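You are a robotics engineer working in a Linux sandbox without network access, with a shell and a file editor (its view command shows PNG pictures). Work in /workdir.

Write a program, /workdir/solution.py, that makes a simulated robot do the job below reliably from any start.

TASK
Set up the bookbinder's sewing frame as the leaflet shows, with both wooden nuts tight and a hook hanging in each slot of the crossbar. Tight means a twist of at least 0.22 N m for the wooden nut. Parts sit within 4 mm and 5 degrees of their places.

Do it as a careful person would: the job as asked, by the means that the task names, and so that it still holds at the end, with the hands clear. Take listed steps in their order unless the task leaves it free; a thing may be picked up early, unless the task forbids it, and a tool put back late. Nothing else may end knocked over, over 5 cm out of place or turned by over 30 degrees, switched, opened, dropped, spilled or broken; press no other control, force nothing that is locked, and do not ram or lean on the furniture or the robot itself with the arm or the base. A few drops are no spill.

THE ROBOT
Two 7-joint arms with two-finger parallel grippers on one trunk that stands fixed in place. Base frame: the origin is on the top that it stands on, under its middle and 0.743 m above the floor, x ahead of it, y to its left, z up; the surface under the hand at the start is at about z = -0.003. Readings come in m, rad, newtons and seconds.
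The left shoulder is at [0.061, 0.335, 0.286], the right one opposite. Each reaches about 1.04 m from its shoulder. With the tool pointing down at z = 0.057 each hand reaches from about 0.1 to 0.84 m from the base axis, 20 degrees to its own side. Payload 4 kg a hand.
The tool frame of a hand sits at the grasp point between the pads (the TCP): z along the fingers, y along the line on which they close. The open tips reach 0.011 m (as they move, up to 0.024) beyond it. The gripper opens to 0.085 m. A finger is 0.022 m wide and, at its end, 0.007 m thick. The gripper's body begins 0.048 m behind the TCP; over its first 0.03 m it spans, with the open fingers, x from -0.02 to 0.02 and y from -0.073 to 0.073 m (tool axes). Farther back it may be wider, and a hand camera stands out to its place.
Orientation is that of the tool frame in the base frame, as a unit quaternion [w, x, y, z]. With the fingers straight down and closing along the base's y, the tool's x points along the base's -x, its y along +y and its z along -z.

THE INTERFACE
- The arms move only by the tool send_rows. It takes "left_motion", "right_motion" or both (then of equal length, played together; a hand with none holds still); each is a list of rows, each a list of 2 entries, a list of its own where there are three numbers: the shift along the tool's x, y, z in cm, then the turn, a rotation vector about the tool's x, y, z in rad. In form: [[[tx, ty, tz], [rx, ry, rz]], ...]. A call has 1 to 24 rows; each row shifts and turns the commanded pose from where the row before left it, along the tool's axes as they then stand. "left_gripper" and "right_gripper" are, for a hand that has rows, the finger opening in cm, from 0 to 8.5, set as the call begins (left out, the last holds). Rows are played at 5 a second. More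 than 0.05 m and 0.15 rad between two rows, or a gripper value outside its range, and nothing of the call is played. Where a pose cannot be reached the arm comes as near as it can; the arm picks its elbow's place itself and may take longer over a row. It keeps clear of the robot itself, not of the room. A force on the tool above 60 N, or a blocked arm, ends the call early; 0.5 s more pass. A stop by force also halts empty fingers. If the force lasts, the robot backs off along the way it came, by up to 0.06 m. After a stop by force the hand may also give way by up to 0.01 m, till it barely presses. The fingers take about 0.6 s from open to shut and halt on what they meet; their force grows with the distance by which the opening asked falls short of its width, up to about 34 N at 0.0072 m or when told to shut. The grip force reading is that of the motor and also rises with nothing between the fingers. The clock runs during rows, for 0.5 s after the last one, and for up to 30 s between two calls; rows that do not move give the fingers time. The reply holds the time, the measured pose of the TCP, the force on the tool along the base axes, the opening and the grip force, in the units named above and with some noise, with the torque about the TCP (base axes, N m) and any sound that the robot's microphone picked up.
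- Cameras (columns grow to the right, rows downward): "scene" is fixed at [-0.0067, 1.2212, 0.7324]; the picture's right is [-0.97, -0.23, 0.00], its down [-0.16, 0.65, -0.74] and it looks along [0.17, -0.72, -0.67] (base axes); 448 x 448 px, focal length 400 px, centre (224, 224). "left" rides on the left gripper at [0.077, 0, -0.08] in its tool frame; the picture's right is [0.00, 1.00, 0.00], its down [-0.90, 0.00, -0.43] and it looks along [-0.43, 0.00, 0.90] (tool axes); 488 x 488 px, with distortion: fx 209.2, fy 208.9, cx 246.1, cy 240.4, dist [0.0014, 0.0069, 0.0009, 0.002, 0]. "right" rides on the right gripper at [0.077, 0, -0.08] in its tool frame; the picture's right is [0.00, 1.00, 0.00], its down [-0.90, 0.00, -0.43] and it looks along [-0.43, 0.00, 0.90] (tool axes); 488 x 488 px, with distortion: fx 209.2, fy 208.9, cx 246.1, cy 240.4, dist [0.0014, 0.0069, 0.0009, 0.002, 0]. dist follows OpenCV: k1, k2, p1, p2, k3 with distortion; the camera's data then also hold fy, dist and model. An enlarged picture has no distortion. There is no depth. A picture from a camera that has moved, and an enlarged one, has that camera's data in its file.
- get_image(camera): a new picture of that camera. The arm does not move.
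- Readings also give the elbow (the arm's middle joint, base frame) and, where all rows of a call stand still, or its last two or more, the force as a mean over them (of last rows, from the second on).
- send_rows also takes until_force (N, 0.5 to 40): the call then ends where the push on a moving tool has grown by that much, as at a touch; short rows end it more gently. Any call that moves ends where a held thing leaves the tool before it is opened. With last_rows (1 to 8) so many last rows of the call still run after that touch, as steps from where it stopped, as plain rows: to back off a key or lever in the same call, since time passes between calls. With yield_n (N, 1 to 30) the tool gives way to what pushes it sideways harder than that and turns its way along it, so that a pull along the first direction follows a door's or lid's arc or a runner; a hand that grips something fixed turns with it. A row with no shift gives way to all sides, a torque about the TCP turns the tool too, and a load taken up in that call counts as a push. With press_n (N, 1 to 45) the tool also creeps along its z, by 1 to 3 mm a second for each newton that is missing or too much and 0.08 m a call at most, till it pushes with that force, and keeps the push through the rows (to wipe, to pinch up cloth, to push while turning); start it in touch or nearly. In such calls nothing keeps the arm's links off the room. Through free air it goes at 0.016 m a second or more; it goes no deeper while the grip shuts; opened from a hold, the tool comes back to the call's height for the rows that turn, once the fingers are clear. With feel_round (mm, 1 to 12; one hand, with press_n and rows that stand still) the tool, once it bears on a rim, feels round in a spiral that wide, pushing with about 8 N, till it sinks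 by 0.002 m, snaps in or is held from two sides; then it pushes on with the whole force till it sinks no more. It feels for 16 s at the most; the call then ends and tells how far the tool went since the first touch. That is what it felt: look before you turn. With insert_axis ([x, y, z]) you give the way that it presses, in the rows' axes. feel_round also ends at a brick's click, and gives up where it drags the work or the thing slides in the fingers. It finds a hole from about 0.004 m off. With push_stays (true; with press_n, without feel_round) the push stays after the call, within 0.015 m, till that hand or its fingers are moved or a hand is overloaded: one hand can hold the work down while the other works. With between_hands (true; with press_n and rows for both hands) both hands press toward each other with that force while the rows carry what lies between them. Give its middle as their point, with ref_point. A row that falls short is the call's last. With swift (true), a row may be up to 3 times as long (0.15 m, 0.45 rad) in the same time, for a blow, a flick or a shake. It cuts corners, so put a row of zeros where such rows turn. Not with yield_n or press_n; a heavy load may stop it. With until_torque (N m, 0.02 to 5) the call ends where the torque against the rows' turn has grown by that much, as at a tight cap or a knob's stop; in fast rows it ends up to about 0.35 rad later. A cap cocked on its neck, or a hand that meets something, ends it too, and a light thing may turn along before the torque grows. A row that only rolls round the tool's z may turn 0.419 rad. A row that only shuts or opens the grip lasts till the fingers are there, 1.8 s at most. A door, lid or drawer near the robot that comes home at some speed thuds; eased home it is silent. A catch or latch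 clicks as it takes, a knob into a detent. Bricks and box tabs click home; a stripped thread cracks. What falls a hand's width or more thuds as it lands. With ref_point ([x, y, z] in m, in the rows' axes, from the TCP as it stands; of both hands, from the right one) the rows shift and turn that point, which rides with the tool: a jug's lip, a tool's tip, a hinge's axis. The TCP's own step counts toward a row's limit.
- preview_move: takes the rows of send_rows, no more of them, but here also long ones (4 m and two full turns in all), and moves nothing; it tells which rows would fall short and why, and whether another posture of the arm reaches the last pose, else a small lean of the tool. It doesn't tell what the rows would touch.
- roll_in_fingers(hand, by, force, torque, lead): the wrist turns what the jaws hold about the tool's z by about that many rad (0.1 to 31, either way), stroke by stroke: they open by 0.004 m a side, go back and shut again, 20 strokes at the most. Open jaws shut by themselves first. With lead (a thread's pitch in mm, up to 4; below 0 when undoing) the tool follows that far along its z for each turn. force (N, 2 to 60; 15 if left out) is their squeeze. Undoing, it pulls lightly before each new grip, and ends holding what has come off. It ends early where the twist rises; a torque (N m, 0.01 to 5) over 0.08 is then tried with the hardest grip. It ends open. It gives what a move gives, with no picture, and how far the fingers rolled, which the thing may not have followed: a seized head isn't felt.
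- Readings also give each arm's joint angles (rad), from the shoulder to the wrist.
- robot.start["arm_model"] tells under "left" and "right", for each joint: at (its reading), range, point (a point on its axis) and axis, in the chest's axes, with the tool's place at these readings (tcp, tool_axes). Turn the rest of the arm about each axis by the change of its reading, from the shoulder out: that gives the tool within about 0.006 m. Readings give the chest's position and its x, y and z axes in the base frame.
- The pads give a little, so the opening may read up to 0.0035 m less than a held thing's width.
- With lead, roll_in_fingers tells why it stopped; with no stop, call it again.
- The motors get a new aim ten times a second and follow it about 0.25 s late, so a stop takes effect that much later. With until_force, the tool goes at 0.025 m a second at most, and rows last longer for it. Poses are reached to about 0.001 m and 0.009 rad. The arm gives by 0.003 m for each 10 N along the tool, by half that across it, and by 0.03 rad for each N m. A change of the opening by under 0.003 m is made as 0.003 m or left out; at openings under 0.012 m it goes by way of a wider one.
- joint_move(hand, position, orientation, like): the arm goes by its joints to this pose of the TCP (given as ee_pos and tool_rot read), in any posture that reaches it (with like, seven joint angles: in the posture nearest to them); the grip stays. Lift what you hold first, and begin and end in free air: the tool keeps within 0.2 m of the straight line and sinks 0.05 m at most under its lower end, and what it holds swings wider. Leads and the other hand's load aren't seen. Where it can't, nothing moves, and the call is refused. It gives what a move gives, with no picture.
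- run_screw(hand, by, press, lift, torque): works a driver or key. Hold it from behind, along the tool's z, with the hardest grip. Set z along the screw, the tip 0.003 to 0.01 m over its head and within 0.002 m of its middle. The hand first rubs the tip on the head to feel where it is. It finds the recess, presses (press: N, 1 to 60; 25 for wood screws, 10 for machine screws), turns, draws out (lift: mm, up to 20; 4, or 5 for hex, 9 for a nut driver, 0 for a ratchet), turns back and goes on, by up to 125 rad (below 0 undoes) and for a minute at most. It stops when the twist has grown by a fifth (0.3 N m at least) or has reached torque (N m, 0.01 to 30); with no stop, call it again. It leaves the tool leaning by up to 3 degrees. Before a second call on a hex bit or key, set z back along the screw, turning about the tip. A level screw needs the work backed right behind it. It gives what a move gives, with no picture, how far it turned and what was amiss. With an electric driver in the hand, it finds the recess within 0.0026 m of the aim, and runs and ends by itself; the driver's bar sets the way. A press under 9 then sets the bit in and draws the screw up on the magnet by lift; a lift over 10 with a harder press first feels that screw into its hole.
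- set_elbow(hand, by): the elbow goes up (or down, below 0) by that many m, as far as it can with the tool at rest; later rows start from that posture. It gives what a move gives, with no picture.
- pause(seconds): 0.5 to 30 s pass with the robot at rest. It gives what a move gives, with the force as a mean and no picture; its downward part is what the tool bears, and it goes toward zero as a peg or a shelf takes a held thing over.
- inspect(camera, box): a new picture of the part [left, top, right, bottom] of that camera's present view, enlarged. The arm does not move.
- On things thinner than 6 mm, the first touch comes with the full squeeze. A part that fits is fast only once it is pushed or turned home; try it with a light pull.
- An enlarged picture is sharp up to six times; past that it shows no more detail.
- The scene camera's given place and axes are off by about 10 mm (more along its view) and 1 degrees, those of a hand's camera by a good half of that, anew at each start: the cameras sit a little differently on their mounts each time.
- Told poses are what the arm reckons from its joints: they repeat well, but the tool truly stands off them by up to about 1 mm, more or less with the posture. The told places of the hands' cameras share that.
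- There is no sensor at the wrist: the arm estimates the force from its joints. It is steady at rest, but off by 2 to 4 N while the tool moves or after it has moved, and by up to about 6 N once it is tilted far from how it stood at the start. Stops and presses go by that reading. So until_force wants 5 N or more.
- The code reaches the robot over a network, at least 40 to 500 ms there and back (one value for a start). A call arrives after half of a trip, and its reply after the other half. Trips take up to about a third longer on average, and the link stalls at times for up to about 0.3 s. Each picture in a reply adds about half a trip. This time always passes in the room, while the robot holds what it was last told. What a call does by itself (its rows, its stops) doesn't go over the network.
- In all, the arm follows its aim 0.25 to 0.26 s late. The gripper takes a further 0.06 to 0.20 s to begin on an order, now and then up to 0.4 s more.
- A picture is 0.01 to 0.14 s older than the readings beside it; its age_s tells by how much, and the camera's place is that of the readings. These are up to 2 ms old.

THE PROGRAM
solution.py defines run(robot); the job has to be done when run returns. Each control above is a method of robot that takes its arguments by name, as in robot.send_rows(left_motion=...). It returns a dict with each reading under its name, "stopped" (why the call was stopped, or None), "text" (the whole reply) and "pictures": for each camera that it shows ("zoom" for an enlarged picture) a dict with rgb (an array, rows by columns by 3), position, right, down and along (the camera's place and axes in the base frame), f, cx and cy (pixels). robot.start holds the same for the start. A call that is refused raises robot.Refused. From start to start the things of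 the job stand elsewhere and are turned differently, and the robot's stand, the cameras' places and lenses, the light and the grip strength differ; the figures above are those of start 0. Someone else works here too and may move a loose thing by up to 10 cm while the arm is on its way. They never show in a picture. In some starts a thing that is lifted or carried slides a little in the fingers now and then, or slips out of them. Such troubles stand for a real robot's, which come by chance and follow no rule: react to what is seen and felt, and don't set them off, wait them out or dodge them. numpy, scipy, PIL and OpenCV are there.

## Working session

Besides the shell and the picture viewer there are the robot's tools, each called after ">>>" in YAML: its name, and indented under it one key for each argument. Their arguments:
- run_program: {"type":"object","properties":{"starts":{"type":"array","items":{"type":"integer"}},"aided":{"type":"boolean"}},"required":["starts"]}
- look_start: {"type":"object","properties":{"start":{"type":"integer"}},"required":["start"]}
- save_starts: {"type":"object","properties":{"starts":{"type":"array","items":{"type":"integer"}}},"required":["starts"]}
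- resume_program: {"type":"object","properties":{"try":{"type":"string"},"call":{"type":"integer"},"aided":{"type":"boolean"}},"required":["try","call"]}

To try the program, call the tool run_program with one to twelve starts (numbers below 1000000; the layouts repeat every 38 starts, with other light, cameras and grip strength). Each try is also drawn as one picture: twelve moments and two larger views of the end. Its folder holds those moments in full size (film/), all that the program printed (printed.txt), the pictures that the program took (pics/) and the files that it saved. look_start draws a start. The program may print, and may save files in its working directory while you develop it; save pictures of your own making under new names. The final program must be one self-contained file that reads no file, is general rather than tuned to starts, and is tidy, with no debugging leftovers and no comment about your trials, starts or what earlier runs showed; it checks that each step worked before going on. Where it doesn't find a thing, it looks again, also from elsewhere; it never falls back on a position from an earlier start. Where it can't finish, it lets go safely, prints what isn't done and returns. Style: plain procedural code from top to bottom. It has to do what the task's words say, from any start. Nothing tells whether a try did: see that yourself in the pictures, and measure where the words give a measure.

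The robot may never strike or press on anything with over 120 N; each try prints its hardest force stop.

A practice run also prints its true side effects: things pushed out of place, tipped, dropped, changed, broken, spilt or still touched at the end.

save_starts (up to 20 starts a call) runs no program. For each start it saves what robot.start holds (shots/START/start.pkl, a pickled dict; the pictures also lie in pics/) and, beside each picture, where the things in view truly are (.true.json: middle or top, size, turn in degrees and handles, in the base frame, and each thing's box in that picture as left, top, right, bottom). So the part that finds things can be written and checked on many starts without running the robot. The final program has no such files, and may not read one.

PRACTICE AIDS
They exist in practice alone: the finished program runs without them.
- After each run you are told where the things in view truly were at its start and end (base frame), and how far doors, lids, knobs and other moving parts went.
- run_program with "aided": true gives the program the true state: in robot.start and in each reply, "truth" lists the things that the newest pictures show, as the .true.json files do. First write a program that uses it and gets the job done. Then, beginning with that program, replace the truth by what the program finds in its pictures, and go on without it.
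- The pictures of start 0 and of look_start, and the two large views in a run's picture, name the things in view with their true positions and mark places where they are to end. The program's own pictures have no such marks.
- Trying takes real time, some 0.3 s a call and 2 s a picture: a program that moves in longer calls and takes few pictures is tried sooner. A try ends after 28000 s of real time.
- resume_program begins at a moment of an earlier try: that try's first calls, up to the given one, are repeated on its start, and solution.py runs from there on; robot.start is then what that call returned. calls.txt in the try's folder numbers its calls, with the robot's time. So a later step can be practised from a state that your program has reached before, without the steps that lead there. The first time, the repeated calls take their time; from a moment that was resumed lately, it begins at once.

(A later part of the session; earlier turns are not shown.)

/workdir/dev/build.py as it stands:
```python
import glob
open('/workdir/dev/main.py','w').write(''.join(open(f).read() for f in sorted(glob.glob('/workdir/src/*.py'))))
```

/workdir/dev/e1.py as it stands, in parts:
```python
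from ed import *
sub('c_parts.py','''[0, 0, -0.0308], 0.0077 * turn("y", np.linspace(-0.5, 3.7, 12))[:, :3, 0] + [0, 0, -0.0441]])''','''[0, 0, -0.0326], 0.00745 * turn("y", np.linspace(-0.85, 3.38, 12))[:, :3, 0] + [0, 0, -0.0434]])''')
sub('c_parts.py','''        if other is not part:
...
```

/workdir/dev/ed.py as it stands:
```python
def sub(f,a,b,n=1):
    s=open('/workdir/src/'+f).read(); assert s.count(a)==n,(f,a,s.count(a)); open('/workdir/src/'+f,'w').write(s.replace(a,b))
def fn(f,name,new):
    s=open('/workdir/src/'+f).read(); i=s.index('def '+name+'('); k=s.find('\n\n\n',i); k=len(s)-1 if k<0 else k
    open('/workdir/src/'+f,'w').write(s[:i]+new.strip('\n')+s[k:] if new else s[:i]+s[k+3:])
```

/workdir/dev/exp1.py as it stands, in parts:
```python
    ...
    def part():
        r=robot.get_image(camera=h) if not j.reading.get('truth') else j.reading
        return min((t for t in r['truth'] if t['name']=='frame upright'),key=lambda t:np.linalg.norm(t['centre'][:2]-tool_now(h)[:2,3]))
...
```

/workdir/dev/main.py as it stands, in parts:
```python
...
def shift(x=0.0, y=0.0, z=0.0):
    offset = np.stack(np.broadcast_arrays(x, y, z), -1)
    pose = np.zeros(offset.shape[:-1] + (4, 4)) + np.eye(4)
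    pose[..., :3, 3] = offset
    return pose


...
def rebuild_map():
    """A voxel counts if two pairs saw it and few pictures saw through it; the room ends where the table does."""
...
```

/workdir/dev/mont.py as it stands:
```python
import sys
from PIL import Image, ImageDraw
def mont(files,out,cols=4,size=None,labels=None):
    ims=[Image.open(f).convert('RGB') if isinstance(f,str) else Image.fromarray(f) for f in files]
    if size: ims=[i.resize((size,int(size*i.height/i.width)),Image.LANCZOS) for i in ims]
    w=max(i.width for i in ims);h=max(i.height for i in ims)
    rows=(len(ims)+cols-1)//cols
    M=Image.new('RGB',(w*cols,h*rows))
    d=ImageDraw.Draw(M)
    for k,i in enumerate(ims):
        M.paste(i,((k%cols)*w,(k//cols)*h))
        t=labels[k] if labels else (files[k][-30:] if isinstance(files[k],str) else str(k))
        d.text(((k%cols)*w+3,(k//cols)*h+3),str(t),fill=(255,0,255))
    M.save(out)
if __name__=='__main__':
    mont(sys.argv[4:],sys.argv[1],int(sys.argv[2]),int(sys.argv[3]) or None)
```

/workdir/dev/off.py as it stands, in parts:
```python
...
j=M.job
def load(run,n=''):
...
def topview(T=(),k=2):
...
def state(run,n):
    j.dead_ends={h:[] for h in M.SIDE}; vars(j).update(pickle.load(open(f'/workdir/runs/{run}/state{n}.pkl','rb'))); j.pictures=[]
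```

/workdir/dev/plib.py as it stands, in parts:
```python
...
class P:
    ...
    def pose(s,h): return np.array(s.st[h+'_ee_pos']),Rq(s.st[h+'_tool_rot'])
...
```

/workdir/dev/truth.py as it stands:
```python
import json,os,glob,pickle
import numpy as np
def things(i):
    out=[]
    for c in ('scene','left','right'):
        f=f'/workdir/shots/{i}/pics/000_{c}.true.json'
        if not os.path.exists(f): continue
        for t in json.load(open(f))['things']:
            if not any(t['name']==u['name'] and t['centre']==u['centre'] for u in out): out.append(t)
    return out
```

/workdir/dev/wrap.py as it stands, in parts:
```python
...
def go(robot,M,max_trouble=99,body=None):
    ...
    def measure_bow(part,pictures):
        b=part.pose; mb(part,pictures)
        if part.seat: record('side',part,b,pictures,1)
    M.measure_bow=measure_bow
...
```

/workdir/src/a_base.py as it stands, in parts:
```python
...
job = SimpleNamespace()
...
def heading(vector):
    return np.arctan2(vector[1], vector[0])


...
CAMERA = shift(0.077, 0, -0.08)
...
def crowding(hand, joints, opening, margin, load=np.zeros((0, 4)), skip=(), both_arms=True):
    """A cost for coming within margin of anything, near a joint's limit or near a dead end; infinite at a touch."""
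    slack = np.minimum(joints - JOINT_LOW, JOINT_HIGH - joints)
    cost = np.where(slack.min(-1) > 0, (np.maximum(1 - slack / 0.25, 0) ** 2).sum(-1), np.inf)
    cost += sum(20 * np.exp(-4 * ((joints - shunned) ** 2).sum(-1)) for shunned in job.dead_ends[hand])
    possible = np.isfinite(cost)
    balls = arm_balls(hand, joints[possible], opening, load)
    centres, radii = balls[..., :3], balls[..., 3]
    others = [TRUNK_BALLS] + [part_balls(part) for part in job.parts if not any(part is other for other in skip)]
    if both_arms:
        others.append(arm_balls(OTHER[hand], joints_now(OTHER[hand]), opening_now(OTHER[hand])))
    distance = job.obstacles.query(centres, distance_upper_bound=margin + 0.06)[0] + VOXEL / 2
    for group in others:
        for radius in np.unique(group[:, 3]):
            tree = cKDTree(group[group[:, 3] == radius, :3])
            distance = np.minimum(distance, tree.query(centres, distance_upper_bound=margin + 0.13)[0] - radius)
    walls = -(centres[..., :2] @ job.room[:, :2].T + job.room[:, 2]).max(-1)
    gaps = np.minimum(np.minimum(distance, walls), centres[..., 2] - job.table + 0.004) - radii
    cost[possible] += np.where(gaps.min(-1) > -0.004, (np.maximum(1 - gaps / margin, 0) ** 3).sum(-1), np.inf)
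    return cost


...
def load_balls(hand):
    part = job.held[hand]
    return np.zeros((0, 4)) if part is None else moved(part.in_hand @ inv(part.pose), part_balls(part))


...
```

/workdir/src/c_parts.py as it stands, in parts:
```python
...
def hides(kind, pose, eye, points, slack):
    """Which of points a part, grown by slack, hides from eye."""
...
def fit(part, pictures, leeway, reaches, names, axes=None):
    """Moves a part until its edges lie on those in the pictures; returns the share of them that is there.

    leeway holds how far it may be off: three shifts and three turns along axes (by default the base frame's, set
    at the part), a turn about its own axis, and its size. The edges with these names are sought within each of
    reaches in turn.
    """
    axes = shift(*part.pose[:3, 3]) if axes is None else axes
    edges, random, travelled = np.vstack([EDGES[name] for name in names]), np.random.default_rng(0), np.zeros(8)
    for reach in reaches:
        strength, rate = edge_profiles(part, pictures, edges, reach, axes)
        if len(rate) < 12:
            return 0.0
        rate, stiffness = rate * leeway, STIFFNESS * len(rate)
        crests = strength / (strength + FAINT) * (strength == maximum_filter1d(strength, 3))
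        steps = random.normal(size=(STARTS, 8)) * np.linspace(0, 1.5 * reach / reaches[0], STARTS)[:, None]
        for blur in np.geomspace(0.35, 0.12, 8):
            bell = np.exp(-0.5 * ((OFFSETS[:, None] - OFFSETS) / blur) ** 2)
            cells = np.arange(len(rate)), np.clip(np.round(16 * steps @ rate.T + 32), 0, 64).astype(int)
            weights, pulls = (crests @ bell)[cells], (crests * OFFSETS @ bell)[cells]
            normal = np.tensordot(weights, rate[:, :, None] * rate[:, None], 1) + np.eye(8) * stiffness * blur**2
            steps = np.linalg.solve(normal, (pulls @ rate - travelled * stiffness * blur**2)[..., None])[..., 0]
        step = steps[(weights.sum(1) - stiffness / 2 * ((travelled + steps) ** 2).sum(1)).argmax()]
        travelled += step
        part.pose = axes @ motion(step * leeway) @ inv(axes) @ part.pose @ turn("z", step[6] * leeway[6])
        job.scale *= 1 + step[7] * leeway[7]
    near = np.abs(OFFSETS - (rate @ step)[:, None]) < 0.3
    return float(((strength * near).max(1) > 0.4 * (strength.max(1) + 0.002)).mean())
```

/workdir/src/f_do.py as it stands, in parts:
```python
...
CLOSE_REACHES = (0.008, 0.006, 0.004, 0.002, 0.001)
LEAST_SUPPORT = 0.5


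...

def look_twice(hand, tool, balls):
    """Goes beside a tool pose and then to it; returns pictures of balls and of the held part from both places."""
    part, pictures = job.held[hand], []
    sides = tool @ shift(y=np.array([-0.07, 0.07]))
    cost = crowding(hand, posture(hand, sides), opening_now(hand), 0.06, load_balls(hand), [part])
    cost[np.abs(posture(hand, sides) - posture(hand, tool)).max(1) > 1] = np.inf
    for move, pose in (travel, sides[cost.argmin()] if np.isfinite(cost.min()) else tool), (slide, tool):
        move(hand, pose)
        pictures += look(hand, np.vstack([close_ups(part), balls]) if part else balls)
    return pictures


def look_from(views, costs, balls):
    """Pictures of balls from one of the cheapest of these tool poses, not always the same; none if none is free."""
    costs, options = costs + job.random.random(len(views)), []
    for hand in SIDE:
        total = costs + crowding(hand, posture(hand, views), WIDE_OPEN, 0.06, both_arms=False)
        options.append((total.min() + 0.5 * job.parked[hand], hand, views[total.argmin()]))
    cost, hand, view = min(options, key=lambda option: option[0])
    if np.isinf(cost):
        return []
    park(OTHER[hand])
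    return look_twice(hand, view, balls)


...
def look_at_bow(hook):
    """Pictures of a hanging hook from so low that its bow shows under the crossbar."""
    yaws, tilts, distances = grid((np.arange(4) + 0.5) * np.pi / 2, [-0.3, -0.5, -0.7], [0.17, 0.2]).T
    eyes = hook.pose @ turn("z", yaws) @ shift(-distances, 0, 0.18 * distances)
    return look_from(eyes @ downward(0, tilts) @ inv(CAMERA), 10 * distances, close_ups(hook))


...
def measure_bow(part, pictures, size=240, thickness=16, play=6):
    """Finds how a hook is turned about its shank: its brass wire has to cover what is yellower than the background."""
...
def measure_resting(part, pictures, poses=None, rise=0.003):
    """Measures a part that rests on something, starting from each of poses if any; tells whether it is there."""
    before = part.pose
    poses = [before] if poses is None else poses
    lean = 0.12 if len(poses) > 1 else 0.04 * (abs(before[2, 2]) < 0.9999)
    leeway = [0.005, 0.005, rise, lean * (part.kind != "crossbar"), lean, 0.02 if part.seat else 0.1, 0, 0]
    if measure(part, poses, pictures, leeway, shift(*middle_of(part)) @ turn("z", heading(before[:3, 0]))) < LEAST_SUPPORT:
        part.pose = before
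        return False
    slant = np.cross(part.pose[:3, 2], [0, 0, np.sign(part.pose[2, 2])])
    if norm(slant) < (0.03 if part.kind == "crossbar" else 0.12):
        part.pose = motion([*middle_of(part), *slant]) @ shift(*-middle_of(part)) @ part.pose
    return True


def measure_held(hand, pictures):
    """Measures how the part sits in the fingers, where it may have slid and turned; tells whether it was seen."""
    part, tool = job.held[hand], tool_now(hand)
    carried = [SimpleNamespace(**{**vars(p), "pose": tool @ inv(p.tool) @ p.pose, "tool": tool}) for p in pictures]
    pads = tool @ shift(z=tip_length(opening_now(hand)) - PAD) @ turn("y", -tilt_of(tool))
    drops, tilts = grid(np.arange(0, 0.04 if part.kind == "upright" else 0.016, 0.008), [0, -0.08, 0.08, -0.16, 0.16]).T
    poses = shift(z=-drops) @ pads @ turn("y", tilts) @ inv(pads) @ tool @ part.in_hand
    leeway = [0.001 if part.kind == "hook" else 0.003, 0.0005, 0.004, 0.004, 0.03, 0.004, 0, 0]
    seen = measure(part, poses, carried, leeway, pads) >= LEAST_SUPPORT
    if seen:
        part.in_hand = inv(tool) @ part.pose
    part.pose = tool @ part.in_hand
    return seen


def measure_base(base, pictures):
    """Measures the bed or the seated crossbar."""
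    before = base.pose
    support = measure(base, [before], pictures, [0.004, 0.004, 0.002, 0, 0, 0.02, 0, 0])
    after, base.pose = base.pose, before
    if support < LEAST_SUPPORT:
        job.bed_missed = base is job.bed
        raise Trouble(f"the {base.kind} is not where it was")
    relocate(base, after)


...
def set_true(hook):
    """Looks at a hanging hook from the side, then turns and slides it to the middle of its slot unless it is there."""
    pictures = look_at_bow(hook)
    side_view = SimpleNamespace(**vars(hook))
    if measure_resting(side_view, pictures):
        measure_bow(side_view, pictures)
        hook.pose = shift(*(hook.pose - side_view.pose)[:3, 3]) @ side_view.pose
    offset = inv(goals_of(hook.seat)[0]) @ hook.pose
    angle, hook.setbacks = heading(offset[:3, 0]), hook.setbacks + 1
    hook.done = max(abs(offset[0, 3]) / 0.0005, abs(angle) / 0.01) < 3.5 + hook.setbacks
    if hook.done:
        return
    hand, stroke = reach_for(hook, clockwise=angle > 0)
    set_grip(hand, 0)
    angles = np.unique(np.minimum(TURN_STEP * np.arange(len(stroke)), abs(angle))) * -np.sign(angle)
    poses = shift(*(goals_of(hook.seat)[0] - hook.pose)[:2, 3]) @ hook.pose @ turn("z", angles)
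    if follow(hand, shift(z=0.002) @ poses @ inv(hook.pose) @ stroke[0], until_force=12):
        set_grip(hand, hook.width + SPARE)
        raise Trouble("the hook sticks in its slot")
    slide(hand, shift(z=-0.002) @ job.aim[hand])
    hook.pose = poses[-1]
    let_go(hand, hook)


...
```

View /tmp/a.png

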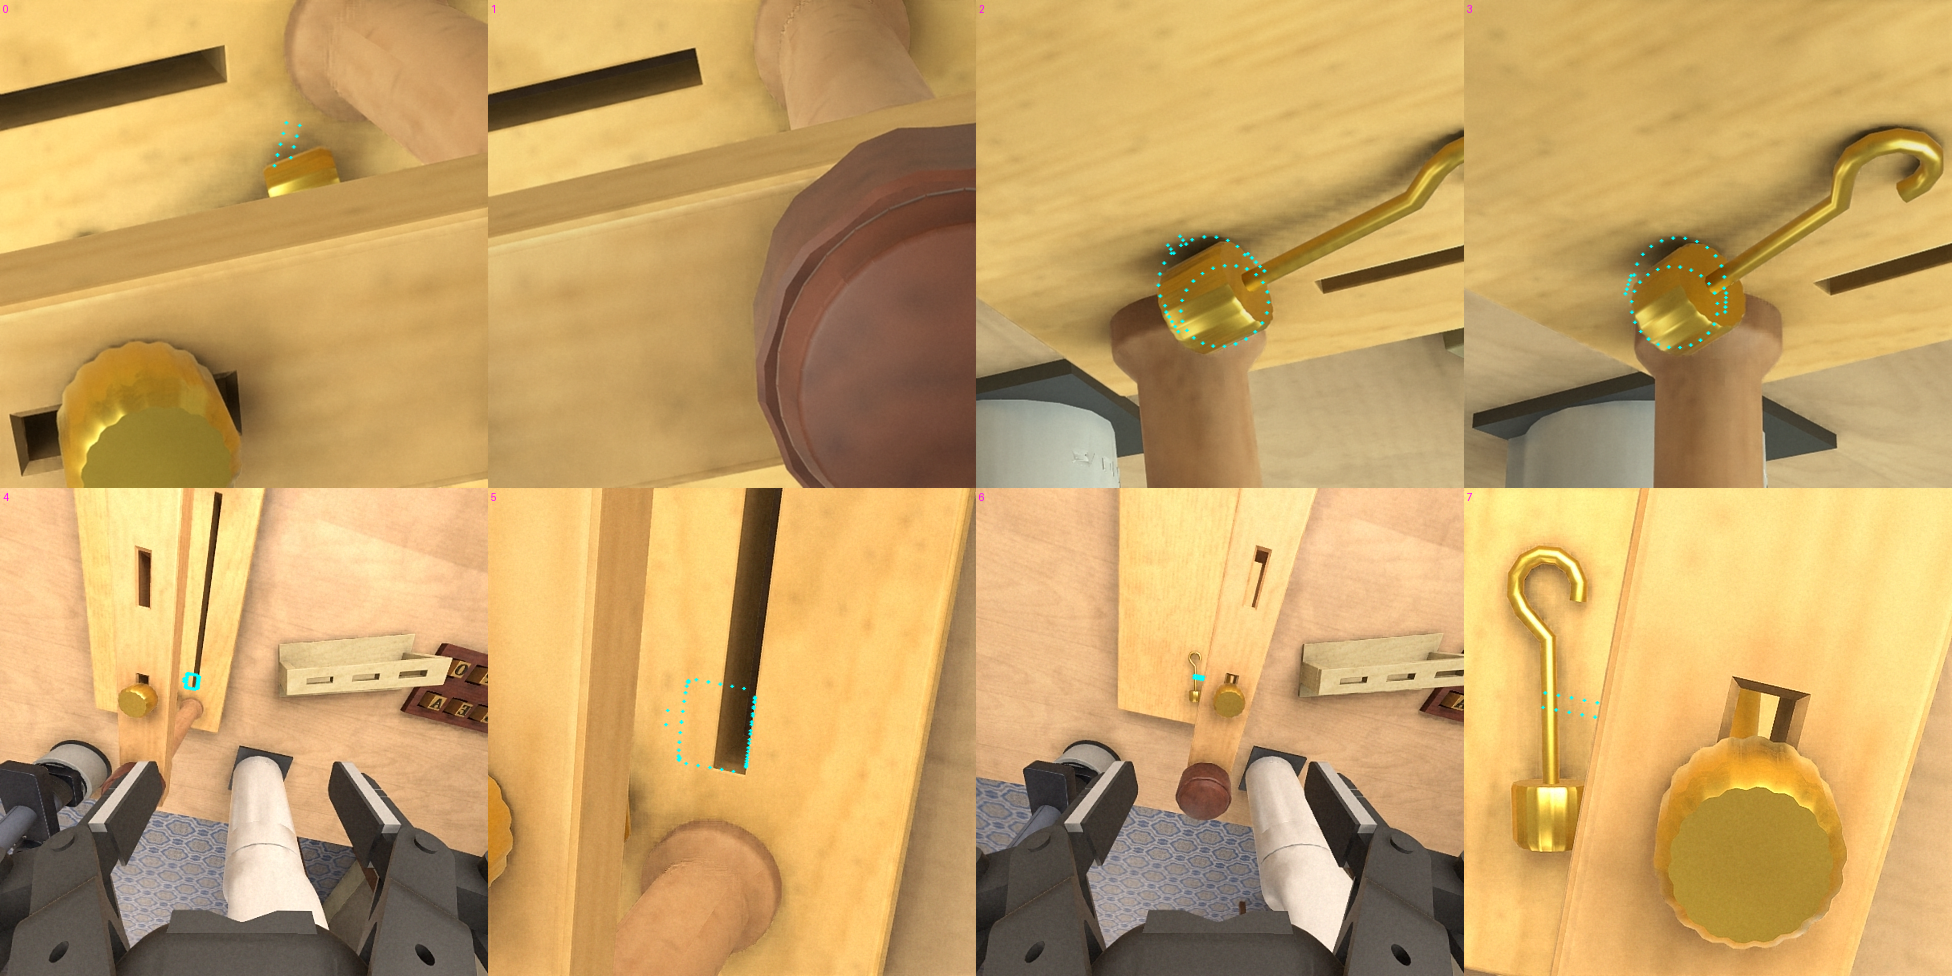

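```bash
cd /workdir; ls runs/030_start5 | grep -v fits | head -30; ls runs/030_start5/film; grep -l "leant" runs/0*/log.txt; python - <<'E'
import sys; sys.path.insert(0,'dev')
from mont import mont
import cv2,glob
f=sorted(glob.glob('/workdir/runs/030_start5/film/*'))
ims=[cv2.imread(x)[...,::-1] for x in f]; print([i.shape for i in ims])
mont([cv2.resize(i,(800,600)) for i in [ims[0],ims[8],ims[-2],ims[-1]]],'/tmp/a.png',2)
E
```

```text
calls.txt
film
film.png
log.txt
pics
printed.txt
solution.py
state0.pkl
state1.pkl
state2.pkl
state3.pkl
state4.pkl
state5.pkl
state6.pkl
state7.pkl
survey.pkl
survey1.pkl
survey2.pkl
survey3.pkl
survey4.pkl
survey5.pkl
survey6.pkl
survey7.pkl
00_0s.png
01_64s.png
02_141s.png
03_232s.png
04_364s.png
05_565s.png
06_877s.png
07_1153s.png
08_1419s.png
09_1681s.png
10_2076s.png
11_2447s.png
runs/030_start5/log.txt
[(400, 640, 3), (400, 640, 3), (400, 640, 3), (400, 640, 3), (400, 640, 3), (400, 640, 3), (400, 640, 3), (400, 640, 3), (400, 640, 3), (400, 640, 3), (400, 640, 3), (400, 640, 3)]
```

View /tmp/a.png

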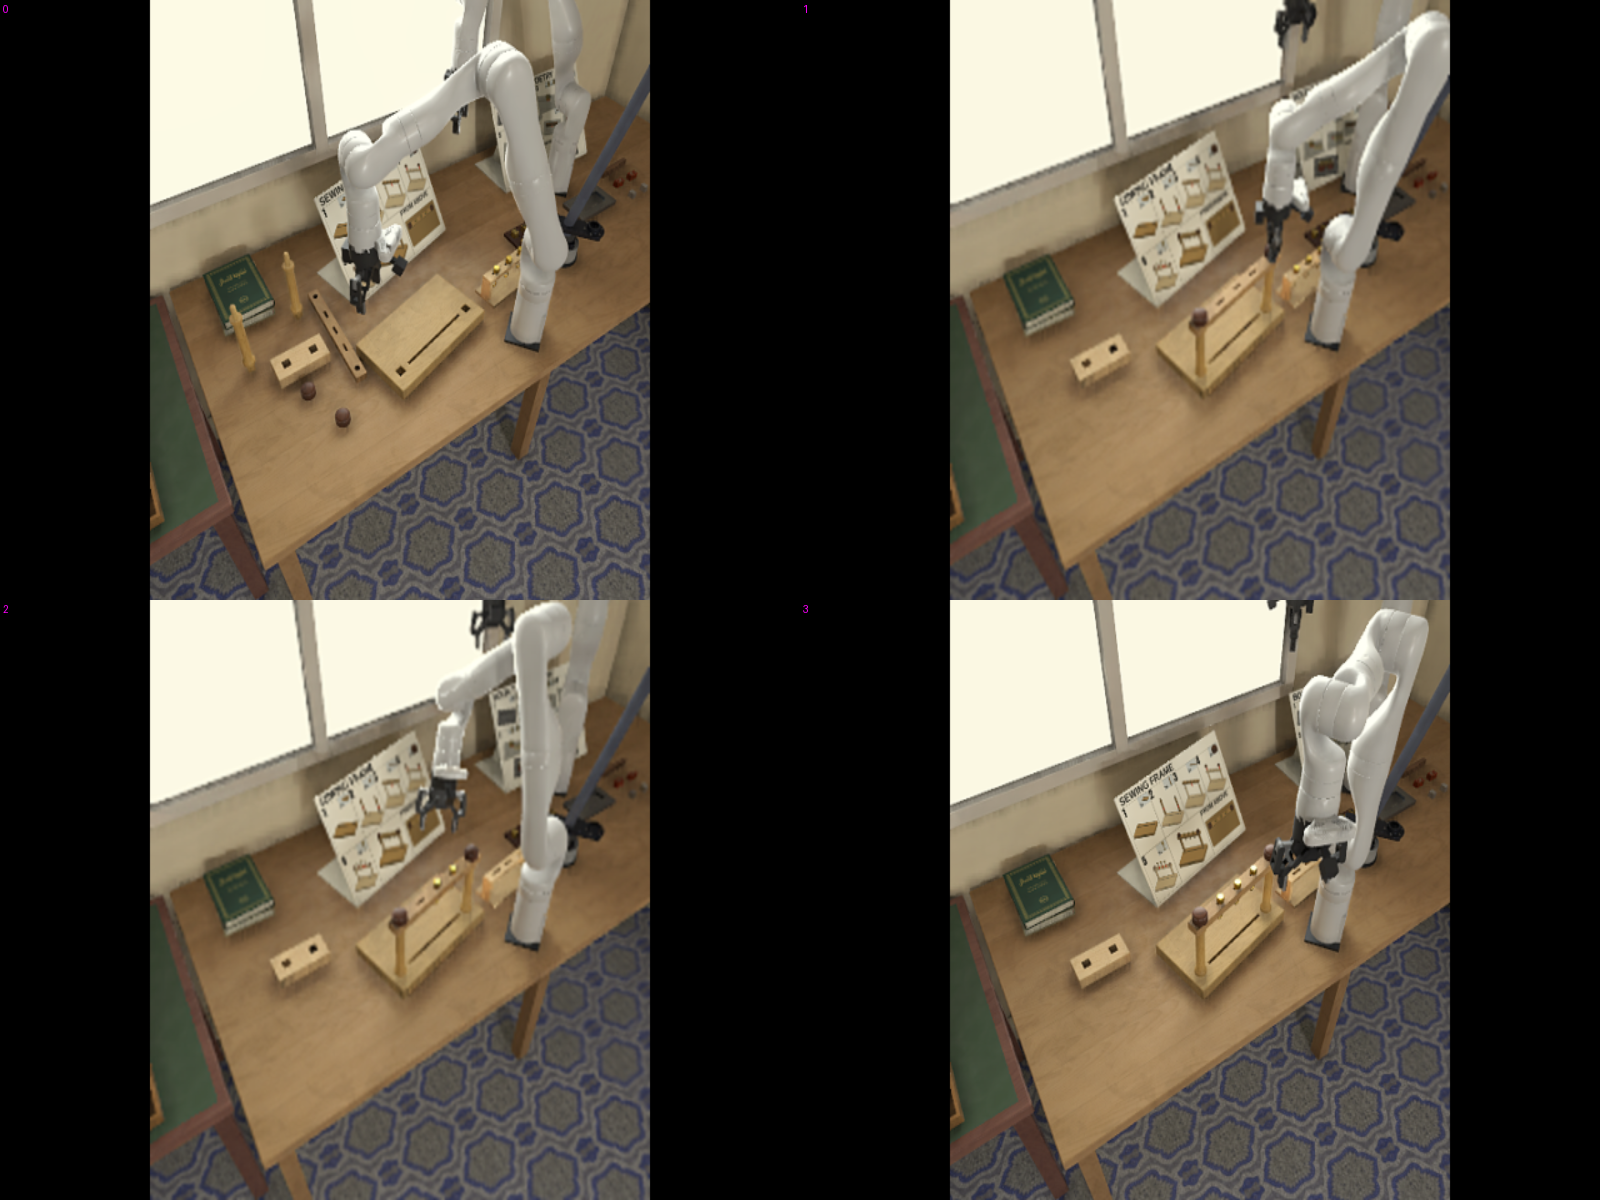

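```bash
cd /workdir/dev; python - <<'E'
from off import *
ims=[]
def tv():
    v=topview(k=3); 
    for p in j.ground.data: v[v.shape[0]-1-int(np.clip((p[1]+1.005)*300,0,659)),int(np.clip((p[0]+.305)*300,0,419))]=(255,255,255)
    print(-(np.array([.37,-.35])@j.room[:,:2].T+j.room[:,2]).max(), j.ground.n, len(j.cloud)); return v
load('030_start5'); j.table=-.0088; M.rebuild_map(); ims.append(tv())
for n in (0,2,4): state('030_start5',n); ims.append(tv())
mont(ims,'/tmp/a.png',4)
E
cat /tmp/m1.out
```

```text
0.1225589231968543 20621 99061
0.1225589231968543 22351 103491
0.13016554577510409 24123 137454
0.13717123881851923 24503 140133
```

View /tmp/a.png

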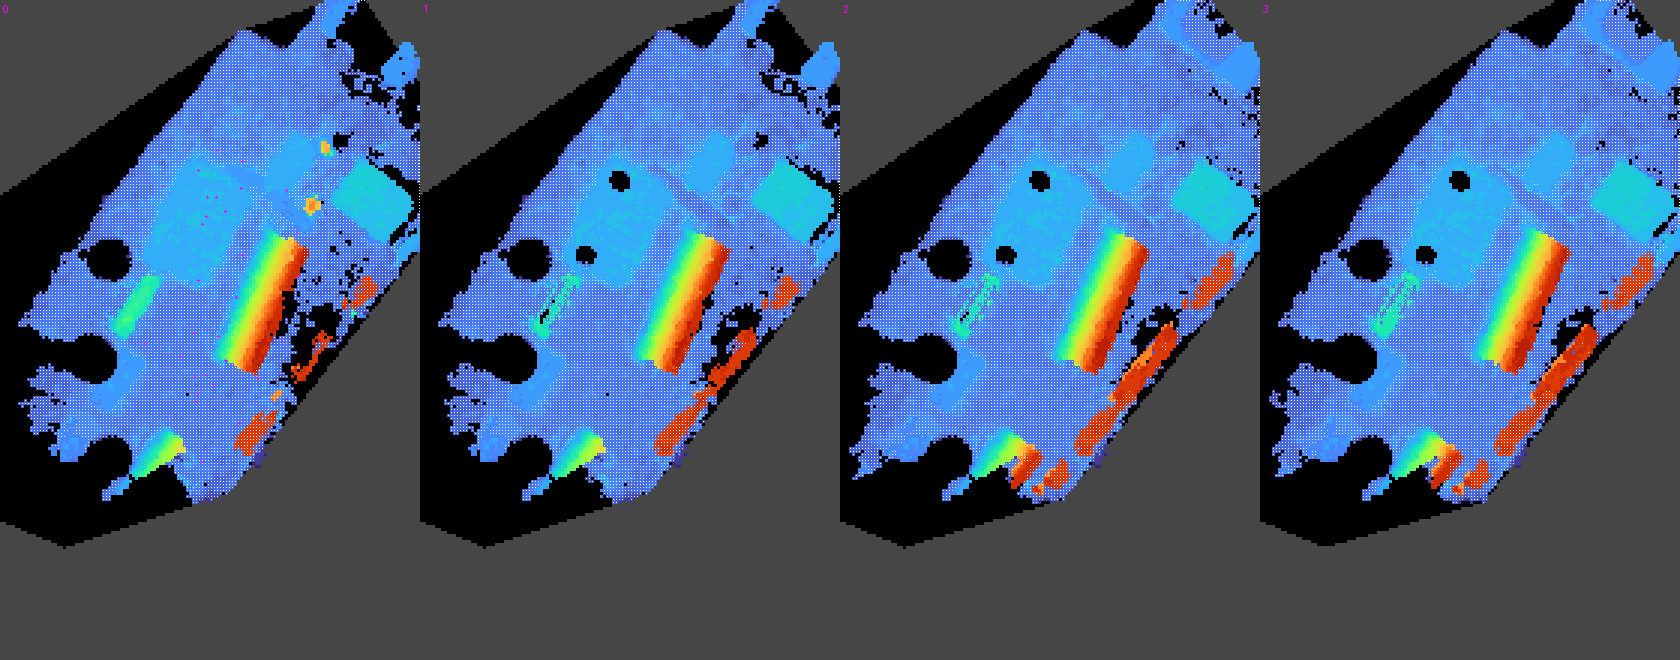

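```bash
cd /workdir/dev; cat > e2.py <<'E'
from ed import *
sub('a_base.py','''    walls = -(centres[..., :2] @ job.room[:, :2].T + job.room[:, 2]).max(-1)
    gaps = np.minimum(np.minimum(distance, walls), centres[..., 2] - job.table + 0.004) - radii
''','''    walls = -(centres[..., :2] @ job.room[:, :2].T + job.room[:, 2]).max(-1) - radii
    fittings = np.maximum(walls - 0.09 * (centres[..., 2] > 0.22), walls / 9)  # a window frame may stand out from a wall
    gaps = np.min([distance - radii, walls, fittings, centres[..., 2] - job.table + 0.004 - radii], 0)
''')
sub('c_parts.py','''    return float(((strength * near).max(1) > 0.4 * (strength.max(1) + 0.002)).mean())''','''    return ((strength * near).max(1) > 0.4 * (strength.max(1) + 0.002)).sum() / max(len(rate), 60)''')
sub('f_do.py','''LEAST_SUPPORT = 0.5
''','''LEAST_SUPPORT = {"bed": 0.5, "upright": 0.5, "crossbar": 0.5, "nut": 0.5, "hook": 0.58}
''')
sub('f_do.py','''heading(before[:3, 0]))) < LEAST_SUPPORT:''','''heading(before[:3, 0]))) < LEAST_SUPPORT[part.kind]:''')
sub('f_do.py','''>= LEAST_SUPPORT
''','''>= LEAST_SUPPORT[part.kind]
''')
sub('f_do.py','''    if support < LEAST_SUPPORT:''','''    if support < LEAST_SUPPORT[base.kind]:''')
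sub('f_do.py','''def look_twice(hand''','''def blindness(tools, balls):
    """How often a part comes between one of these balls and the camera, at each of these tool poses."""
    eyes = (tools @ CAMERA)[:, :3, 3]
    return sum(hides(part.kind, part.pose, ball[:3], eyes, 0.012) for part in job.parts for ball in np.array(balls))


def look_twice(hand''')
sub('f_do.py','''load_balls(hand), [part])
    cost[''','''load_balls(hand), [part]) + blindness(sides, balls)
    cost[''')
sub('f_do.py','''costs + job.random.random(len(views)), []''','''costs + 3 * blindness(views, balls) + job.random.random(len(views)), []''')
E
sleep 240; cat /tmp/o0 /tmp/o1
```

```text
start0 bed 1.002 0.8 | 1.39 /0.93 | 1.24 1.21 /0.48 | 1.18 1.15 /0.56 | 1.14 1.12 1.12 /0.59
start2 bed 1.000 0.7 | 1.40 /0.71 | 1.22 1.19 /0.42 | 1.20 1.10 /0.51 | 1.18 1.09 1.04 /0.54
start4 bed 1.004 0.9 | 1.38 /0.64 | 1.26 1.26 /0.46 | 1.19 1.15 /0.56 | 1.21 1.12 1.01 /0.63
start6 bed 1.002 1.8 | 1.39 /0.78 | 1.16 1.04 /0.49 | 1.18 1.18 /0.79 | 1.18 1.17 1.15 /0.64
start8 bed 1.001 1.7 | 1.38 /0.90 | 1.24 1.16 /0.36 | 1.19 1.11 /0.56 | 1.20 1.20 1.18 /0.63
start10 bed 1.003 1.4 | 1.39 /0.95 | 1.22 1.19 /0.44 | 1.14 1.12 /0.48 | 1.21 1.21 1.19 /0.72
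start1 bed 1.000 1.5 | 1.38 /0.50 | 1.18 1.02 /0.50 | 1.16 1.16 /0.51 | 1.18 1.13 1.13 /0.59
start3 bed 1.001 2.0 | 1.37 /1.03 | 1.23 1.20 /0.52 | 1.22 1.19 /0.69 | 1.16 1.09 1.07 /0.56
start5 bed 1.002 0.9 | 1.40 /0.62 | 1.23 1.20 /0.49 | 1.15 0.85 /0.56 | 1.12 1.11 1.07 /0.61
start7 bed 1.006 1.6 | 1.35 /0.98 | 1.15 1.07 /0.44 | 1.23 1.20 /0.78 | 1.12 1.10 1.09 /0.57
start9 bed 1.003 1.4 | 1.39 /0.76 | 1.20 1.08 /0.39 | 1.21 1.10 /0.60 | 1.17 1.17 1.13 /0.59
start12 bed 0.998 2.1 | 1.39 /0.81 | 1.16 0.93 /0.42 | 1.17 1.16 /0.60 | 1.22 1.20 1.18 /0.76
start14 bed 1.002 1.5 | 1.39 /0.71 | 1.23 1.08 /0.80 | 1.18 1.15 /0.61 | 1.21 1.19 1.09 /0.81
```

```bash
cd /workdir/dev; python e2.py; sleep 520; cat /tmp/o0 /tmp/o1 | sort -V | tail -24
```

```text
start13 bed 1.000 1.0 | 1.39 /0.74 | 1.16      /0.39 | 1.15 1.14 /0.92 | 1.23 1.22 1.19 /0.60
start14 bed 1.002 1.5 | 1.39 /0.71 | 1.23 1.08 /0.80 | 1.18 1.15 /0.61 | 1.21 1.19 1.09 /0.81
start15 bed 1.003 0.9 | 1.34 /1.01 | 1.19 1.11 /0.40 | 1.17 1.12 /0.78 | 1.16 1.08 1.07 /0.60
start16 bed 1.002 1.3 | 1.37 /0.79 | 1.13 1.03 /0.45 | 0.85 0.84 /0.60 | 1.17 1.16 1.14 /0.55
start17 bed 1.001 1.1 | 1.37 /0.95 | 1.19 1.15 /0.30 | 1.19 1.07 /0.58 | 1.21 1.20 1.18 /0.70
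start18 bed 1.002 2.4 | 1.36 /0.63 | 1.16 1.03 /0.37 | 1.29 1.20 /0.70 | 1.15 1.12 1.10 /0.60
start19 bed 1.004 2.0 | 1.37 /0.72 | 1.12 1.08 /0.49 | 1.26 1.22 /0.77 | 1.18 1.16 1.11 /0.60
start20 bed 1.002 1.4 | 1.38 /0.78 | 1.20 1.17 /0.41 | 1.16 1.10 /0.56 | 1.23 1.21 1.19 /0.60
start21 bed 1.003 0.6 | 1.39 /0.83 | 1.29 1.25 /0.46 | 1.20 1.15 /0.74 | 1.15 1.13 1.08 /0.62
start22 bed 1.000 0.5 | 1.38 /0.60 | 1.18 0.89 /0.49 | 1.14 1.07 /0.58 | 1.23 1.21 1.20 /0.58
start24 bed 0.999 0.3 | 1.39 /0.80 | 1.22 0.99 /0.54 | 1.16 1.14 /0.56 | 1.14 1.06 1.06 /0.53
start25 bed 1.004 1.4 | 1.35 /1.02 | 1.24 1.07 /0.31 | 1.24 1.21 /0.50 | 1.24 1.19 1.19 /0.67
start26 bed 0.998 3.1 | 1.39 /0.63 | 1.18 1.08 /0.40 | 1.18 1.14 /0.73 | 1.12 1.12 1.10 /0.75
start27 bed 0.999 1.2 | 1.39 /0.64 | 1.23 1.13 /0.45 | 1.16 1.12 /0.49 | 1.20 1.19 1.18 /0.65
start28 bed 1.003 1.4 | 1.38 /0.82 | 1.12 1.07 /0.56 | 1.25 1.20 /0.58 | 1.20 1.18 1.12 /0.62
start29 bed 1.000 1.1 | 1.39 /0.81 | 1.21 1.20 /0.52 | 1.16 1.10 /0.75 | 1.22 1.19 1.16 /0.58
start30 bed 1.002 0.5 | 1.35 /0.68 | 1.21 1.14 /0.59 | 1.21 1.17 /0.58 | 1.17 1.15 1.11 /0.55
start31 bed 1.001 1.9 | 1.37 /1.01 | 1.12 0.93 /0.44 | 1.24 1.16 /0.55 | 1.20 1.20 1.19 /0.66
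start32 bed 1.001 1.2 | 1.37 /0.84 | 1.14 1.11 /0.72 | 1.17 1.12 /0.75 | 1.26 1.25 1.23 /0.59
start33 bed 1.001 2.5 | 1.38 /0.55 | 1.13 0.96 /0.41 | 1.20 1.17 /0.73 | 1.13 1.11 1.10 /0.58
start34 bed 1.000 1.5 | 1.35 /0.74 | 1.17 1.14 /0.51 | 1.25 1.22 /0.49 | 1.21 1.20 1.19 /0.59
start35 bed 1.002 1.1 | 1.39 /0.75 | 1.18 1.13 /0.44 | 1.20 1.16 /0.76 | 1.15 1.14 1.14 /0.54
start36 bed 0.998 1.3 | 1.35 /0.83 | 1.16 0.94 /0.54 | 1.19 1.16 /0.62 | 1.16 1.12 1.10 /0.52
start37 bed 0.997 2.3 | 1.39 /0.68 | 1.16 1.10 /0.43 | 1.19 1.18 /0.53 | 1.12 1.08 1.06 /0.62
```

```bash
cd /workdir; python dev/build.py; cat > solution.py <<'E'
import sys; sys.path.insert(0,'/workdir/dev')
import main as M, wrap
def run(robot): wrap.go(robot,M,max_trouble=10)
E
sed -i "s/if part.seat: record('side',part,b,pictures,1)/if part.seat and pictures: record('side',part,b,pictures,1)/" dev/wrap.py; grep -n "other is not part" dev/main.py
```

```text
710:        if other is not part and not (part.seat and other is part.seat.base):
1193:    things = np.vstack([TRUNK_BALLS] + [part_balls(other) for other in job.parts if other is not part])
1376:    job.parts = [other for other in job.parts if other is not part]
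```

```bash
cd /workdir/dev; python - <<'E'
from ed import *
sub('f_do.py','''    pictures = look_at_bow(hook)
    side_view = SimpleNamespace(**vars(hook))
    if measure_resting(side_view, pictures):
        measure_bow(side_view, pictures)
        hook.pose = shift(*(hook.pose - side_view.pose)[:3, 3]) @ side_view.pose
''','''    pictures, place = look_at_bow(hook), hook.pose[:3, 3]
    if measure_resting(hook, pictures):
        measure_bow(hook, pictures)
        hook.pose[:3, 3] = place
''')
E
python build.py; cat stats.py
```

```text
"""stats.py pattern : fit errors by tag and kind, from the logs"""
import sys,glob,re,numpy as np
np.set_printoptions(precision=2,suppress=True,linewidth=200,legacy='1.25')
D={}
for f in sorted(glob.glob('/workdir/runs/'+sys.argv[1]+'/log.txt')):
    kind=None
    for l in open(f):
        m=re.search(r'(rest|held|base) (\w+) sup ([\d.]+).* at \[([^]]*)\] err \[([^]]*)\] yaw (\S+) tilt ([\d.]+)/(\d+)',l)
        if m:
            e=np.array(m[5].split(),float); z=float(m[4].split()[2]); kind=m[2] if m[1]!='base' else kind
            if np.abs(e).max()<9: D.setdefault((m[2],m[1]+('*' if m[1]=='rest' and z>150 else '')),[]).append((float(m[3]),np.hypot(*e[:2]),e[2],abs(float(m[6])),abs(float(m[7])-float(m[8]))))
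        m=re.search(r'short (\S+)',l)
        if m: D.setdefault((kind,'short'),[]).append(float(m[1]))
for k,v in sorted(D.items()):
    v=np.array(v)
    if k[1]=='short': print(k,np.sort(v).round(1).tolist() if len(v)<16 else np.percentile(v,[0,5,25,50,75,90,95,100]).round(1)); continue
    print('%-9s%-6s n%3d sup %.2f min %.2f | xy %.1f max %.1f | z %.1f [%.1f %.1f] | yaw %.1f max %.1f | tilt %.1f max %.1f'%(*k,len(v),v[:,0].mean(),v[:,0].min(),v[:,1].mean(),v[:,1].max(),v[:,2].mean(),v[:,2].min(),v[:,2].max(),np.median(v[:,3]),v[:,3].max(),np.median(v[:,4]),v[:,4].max()))
```

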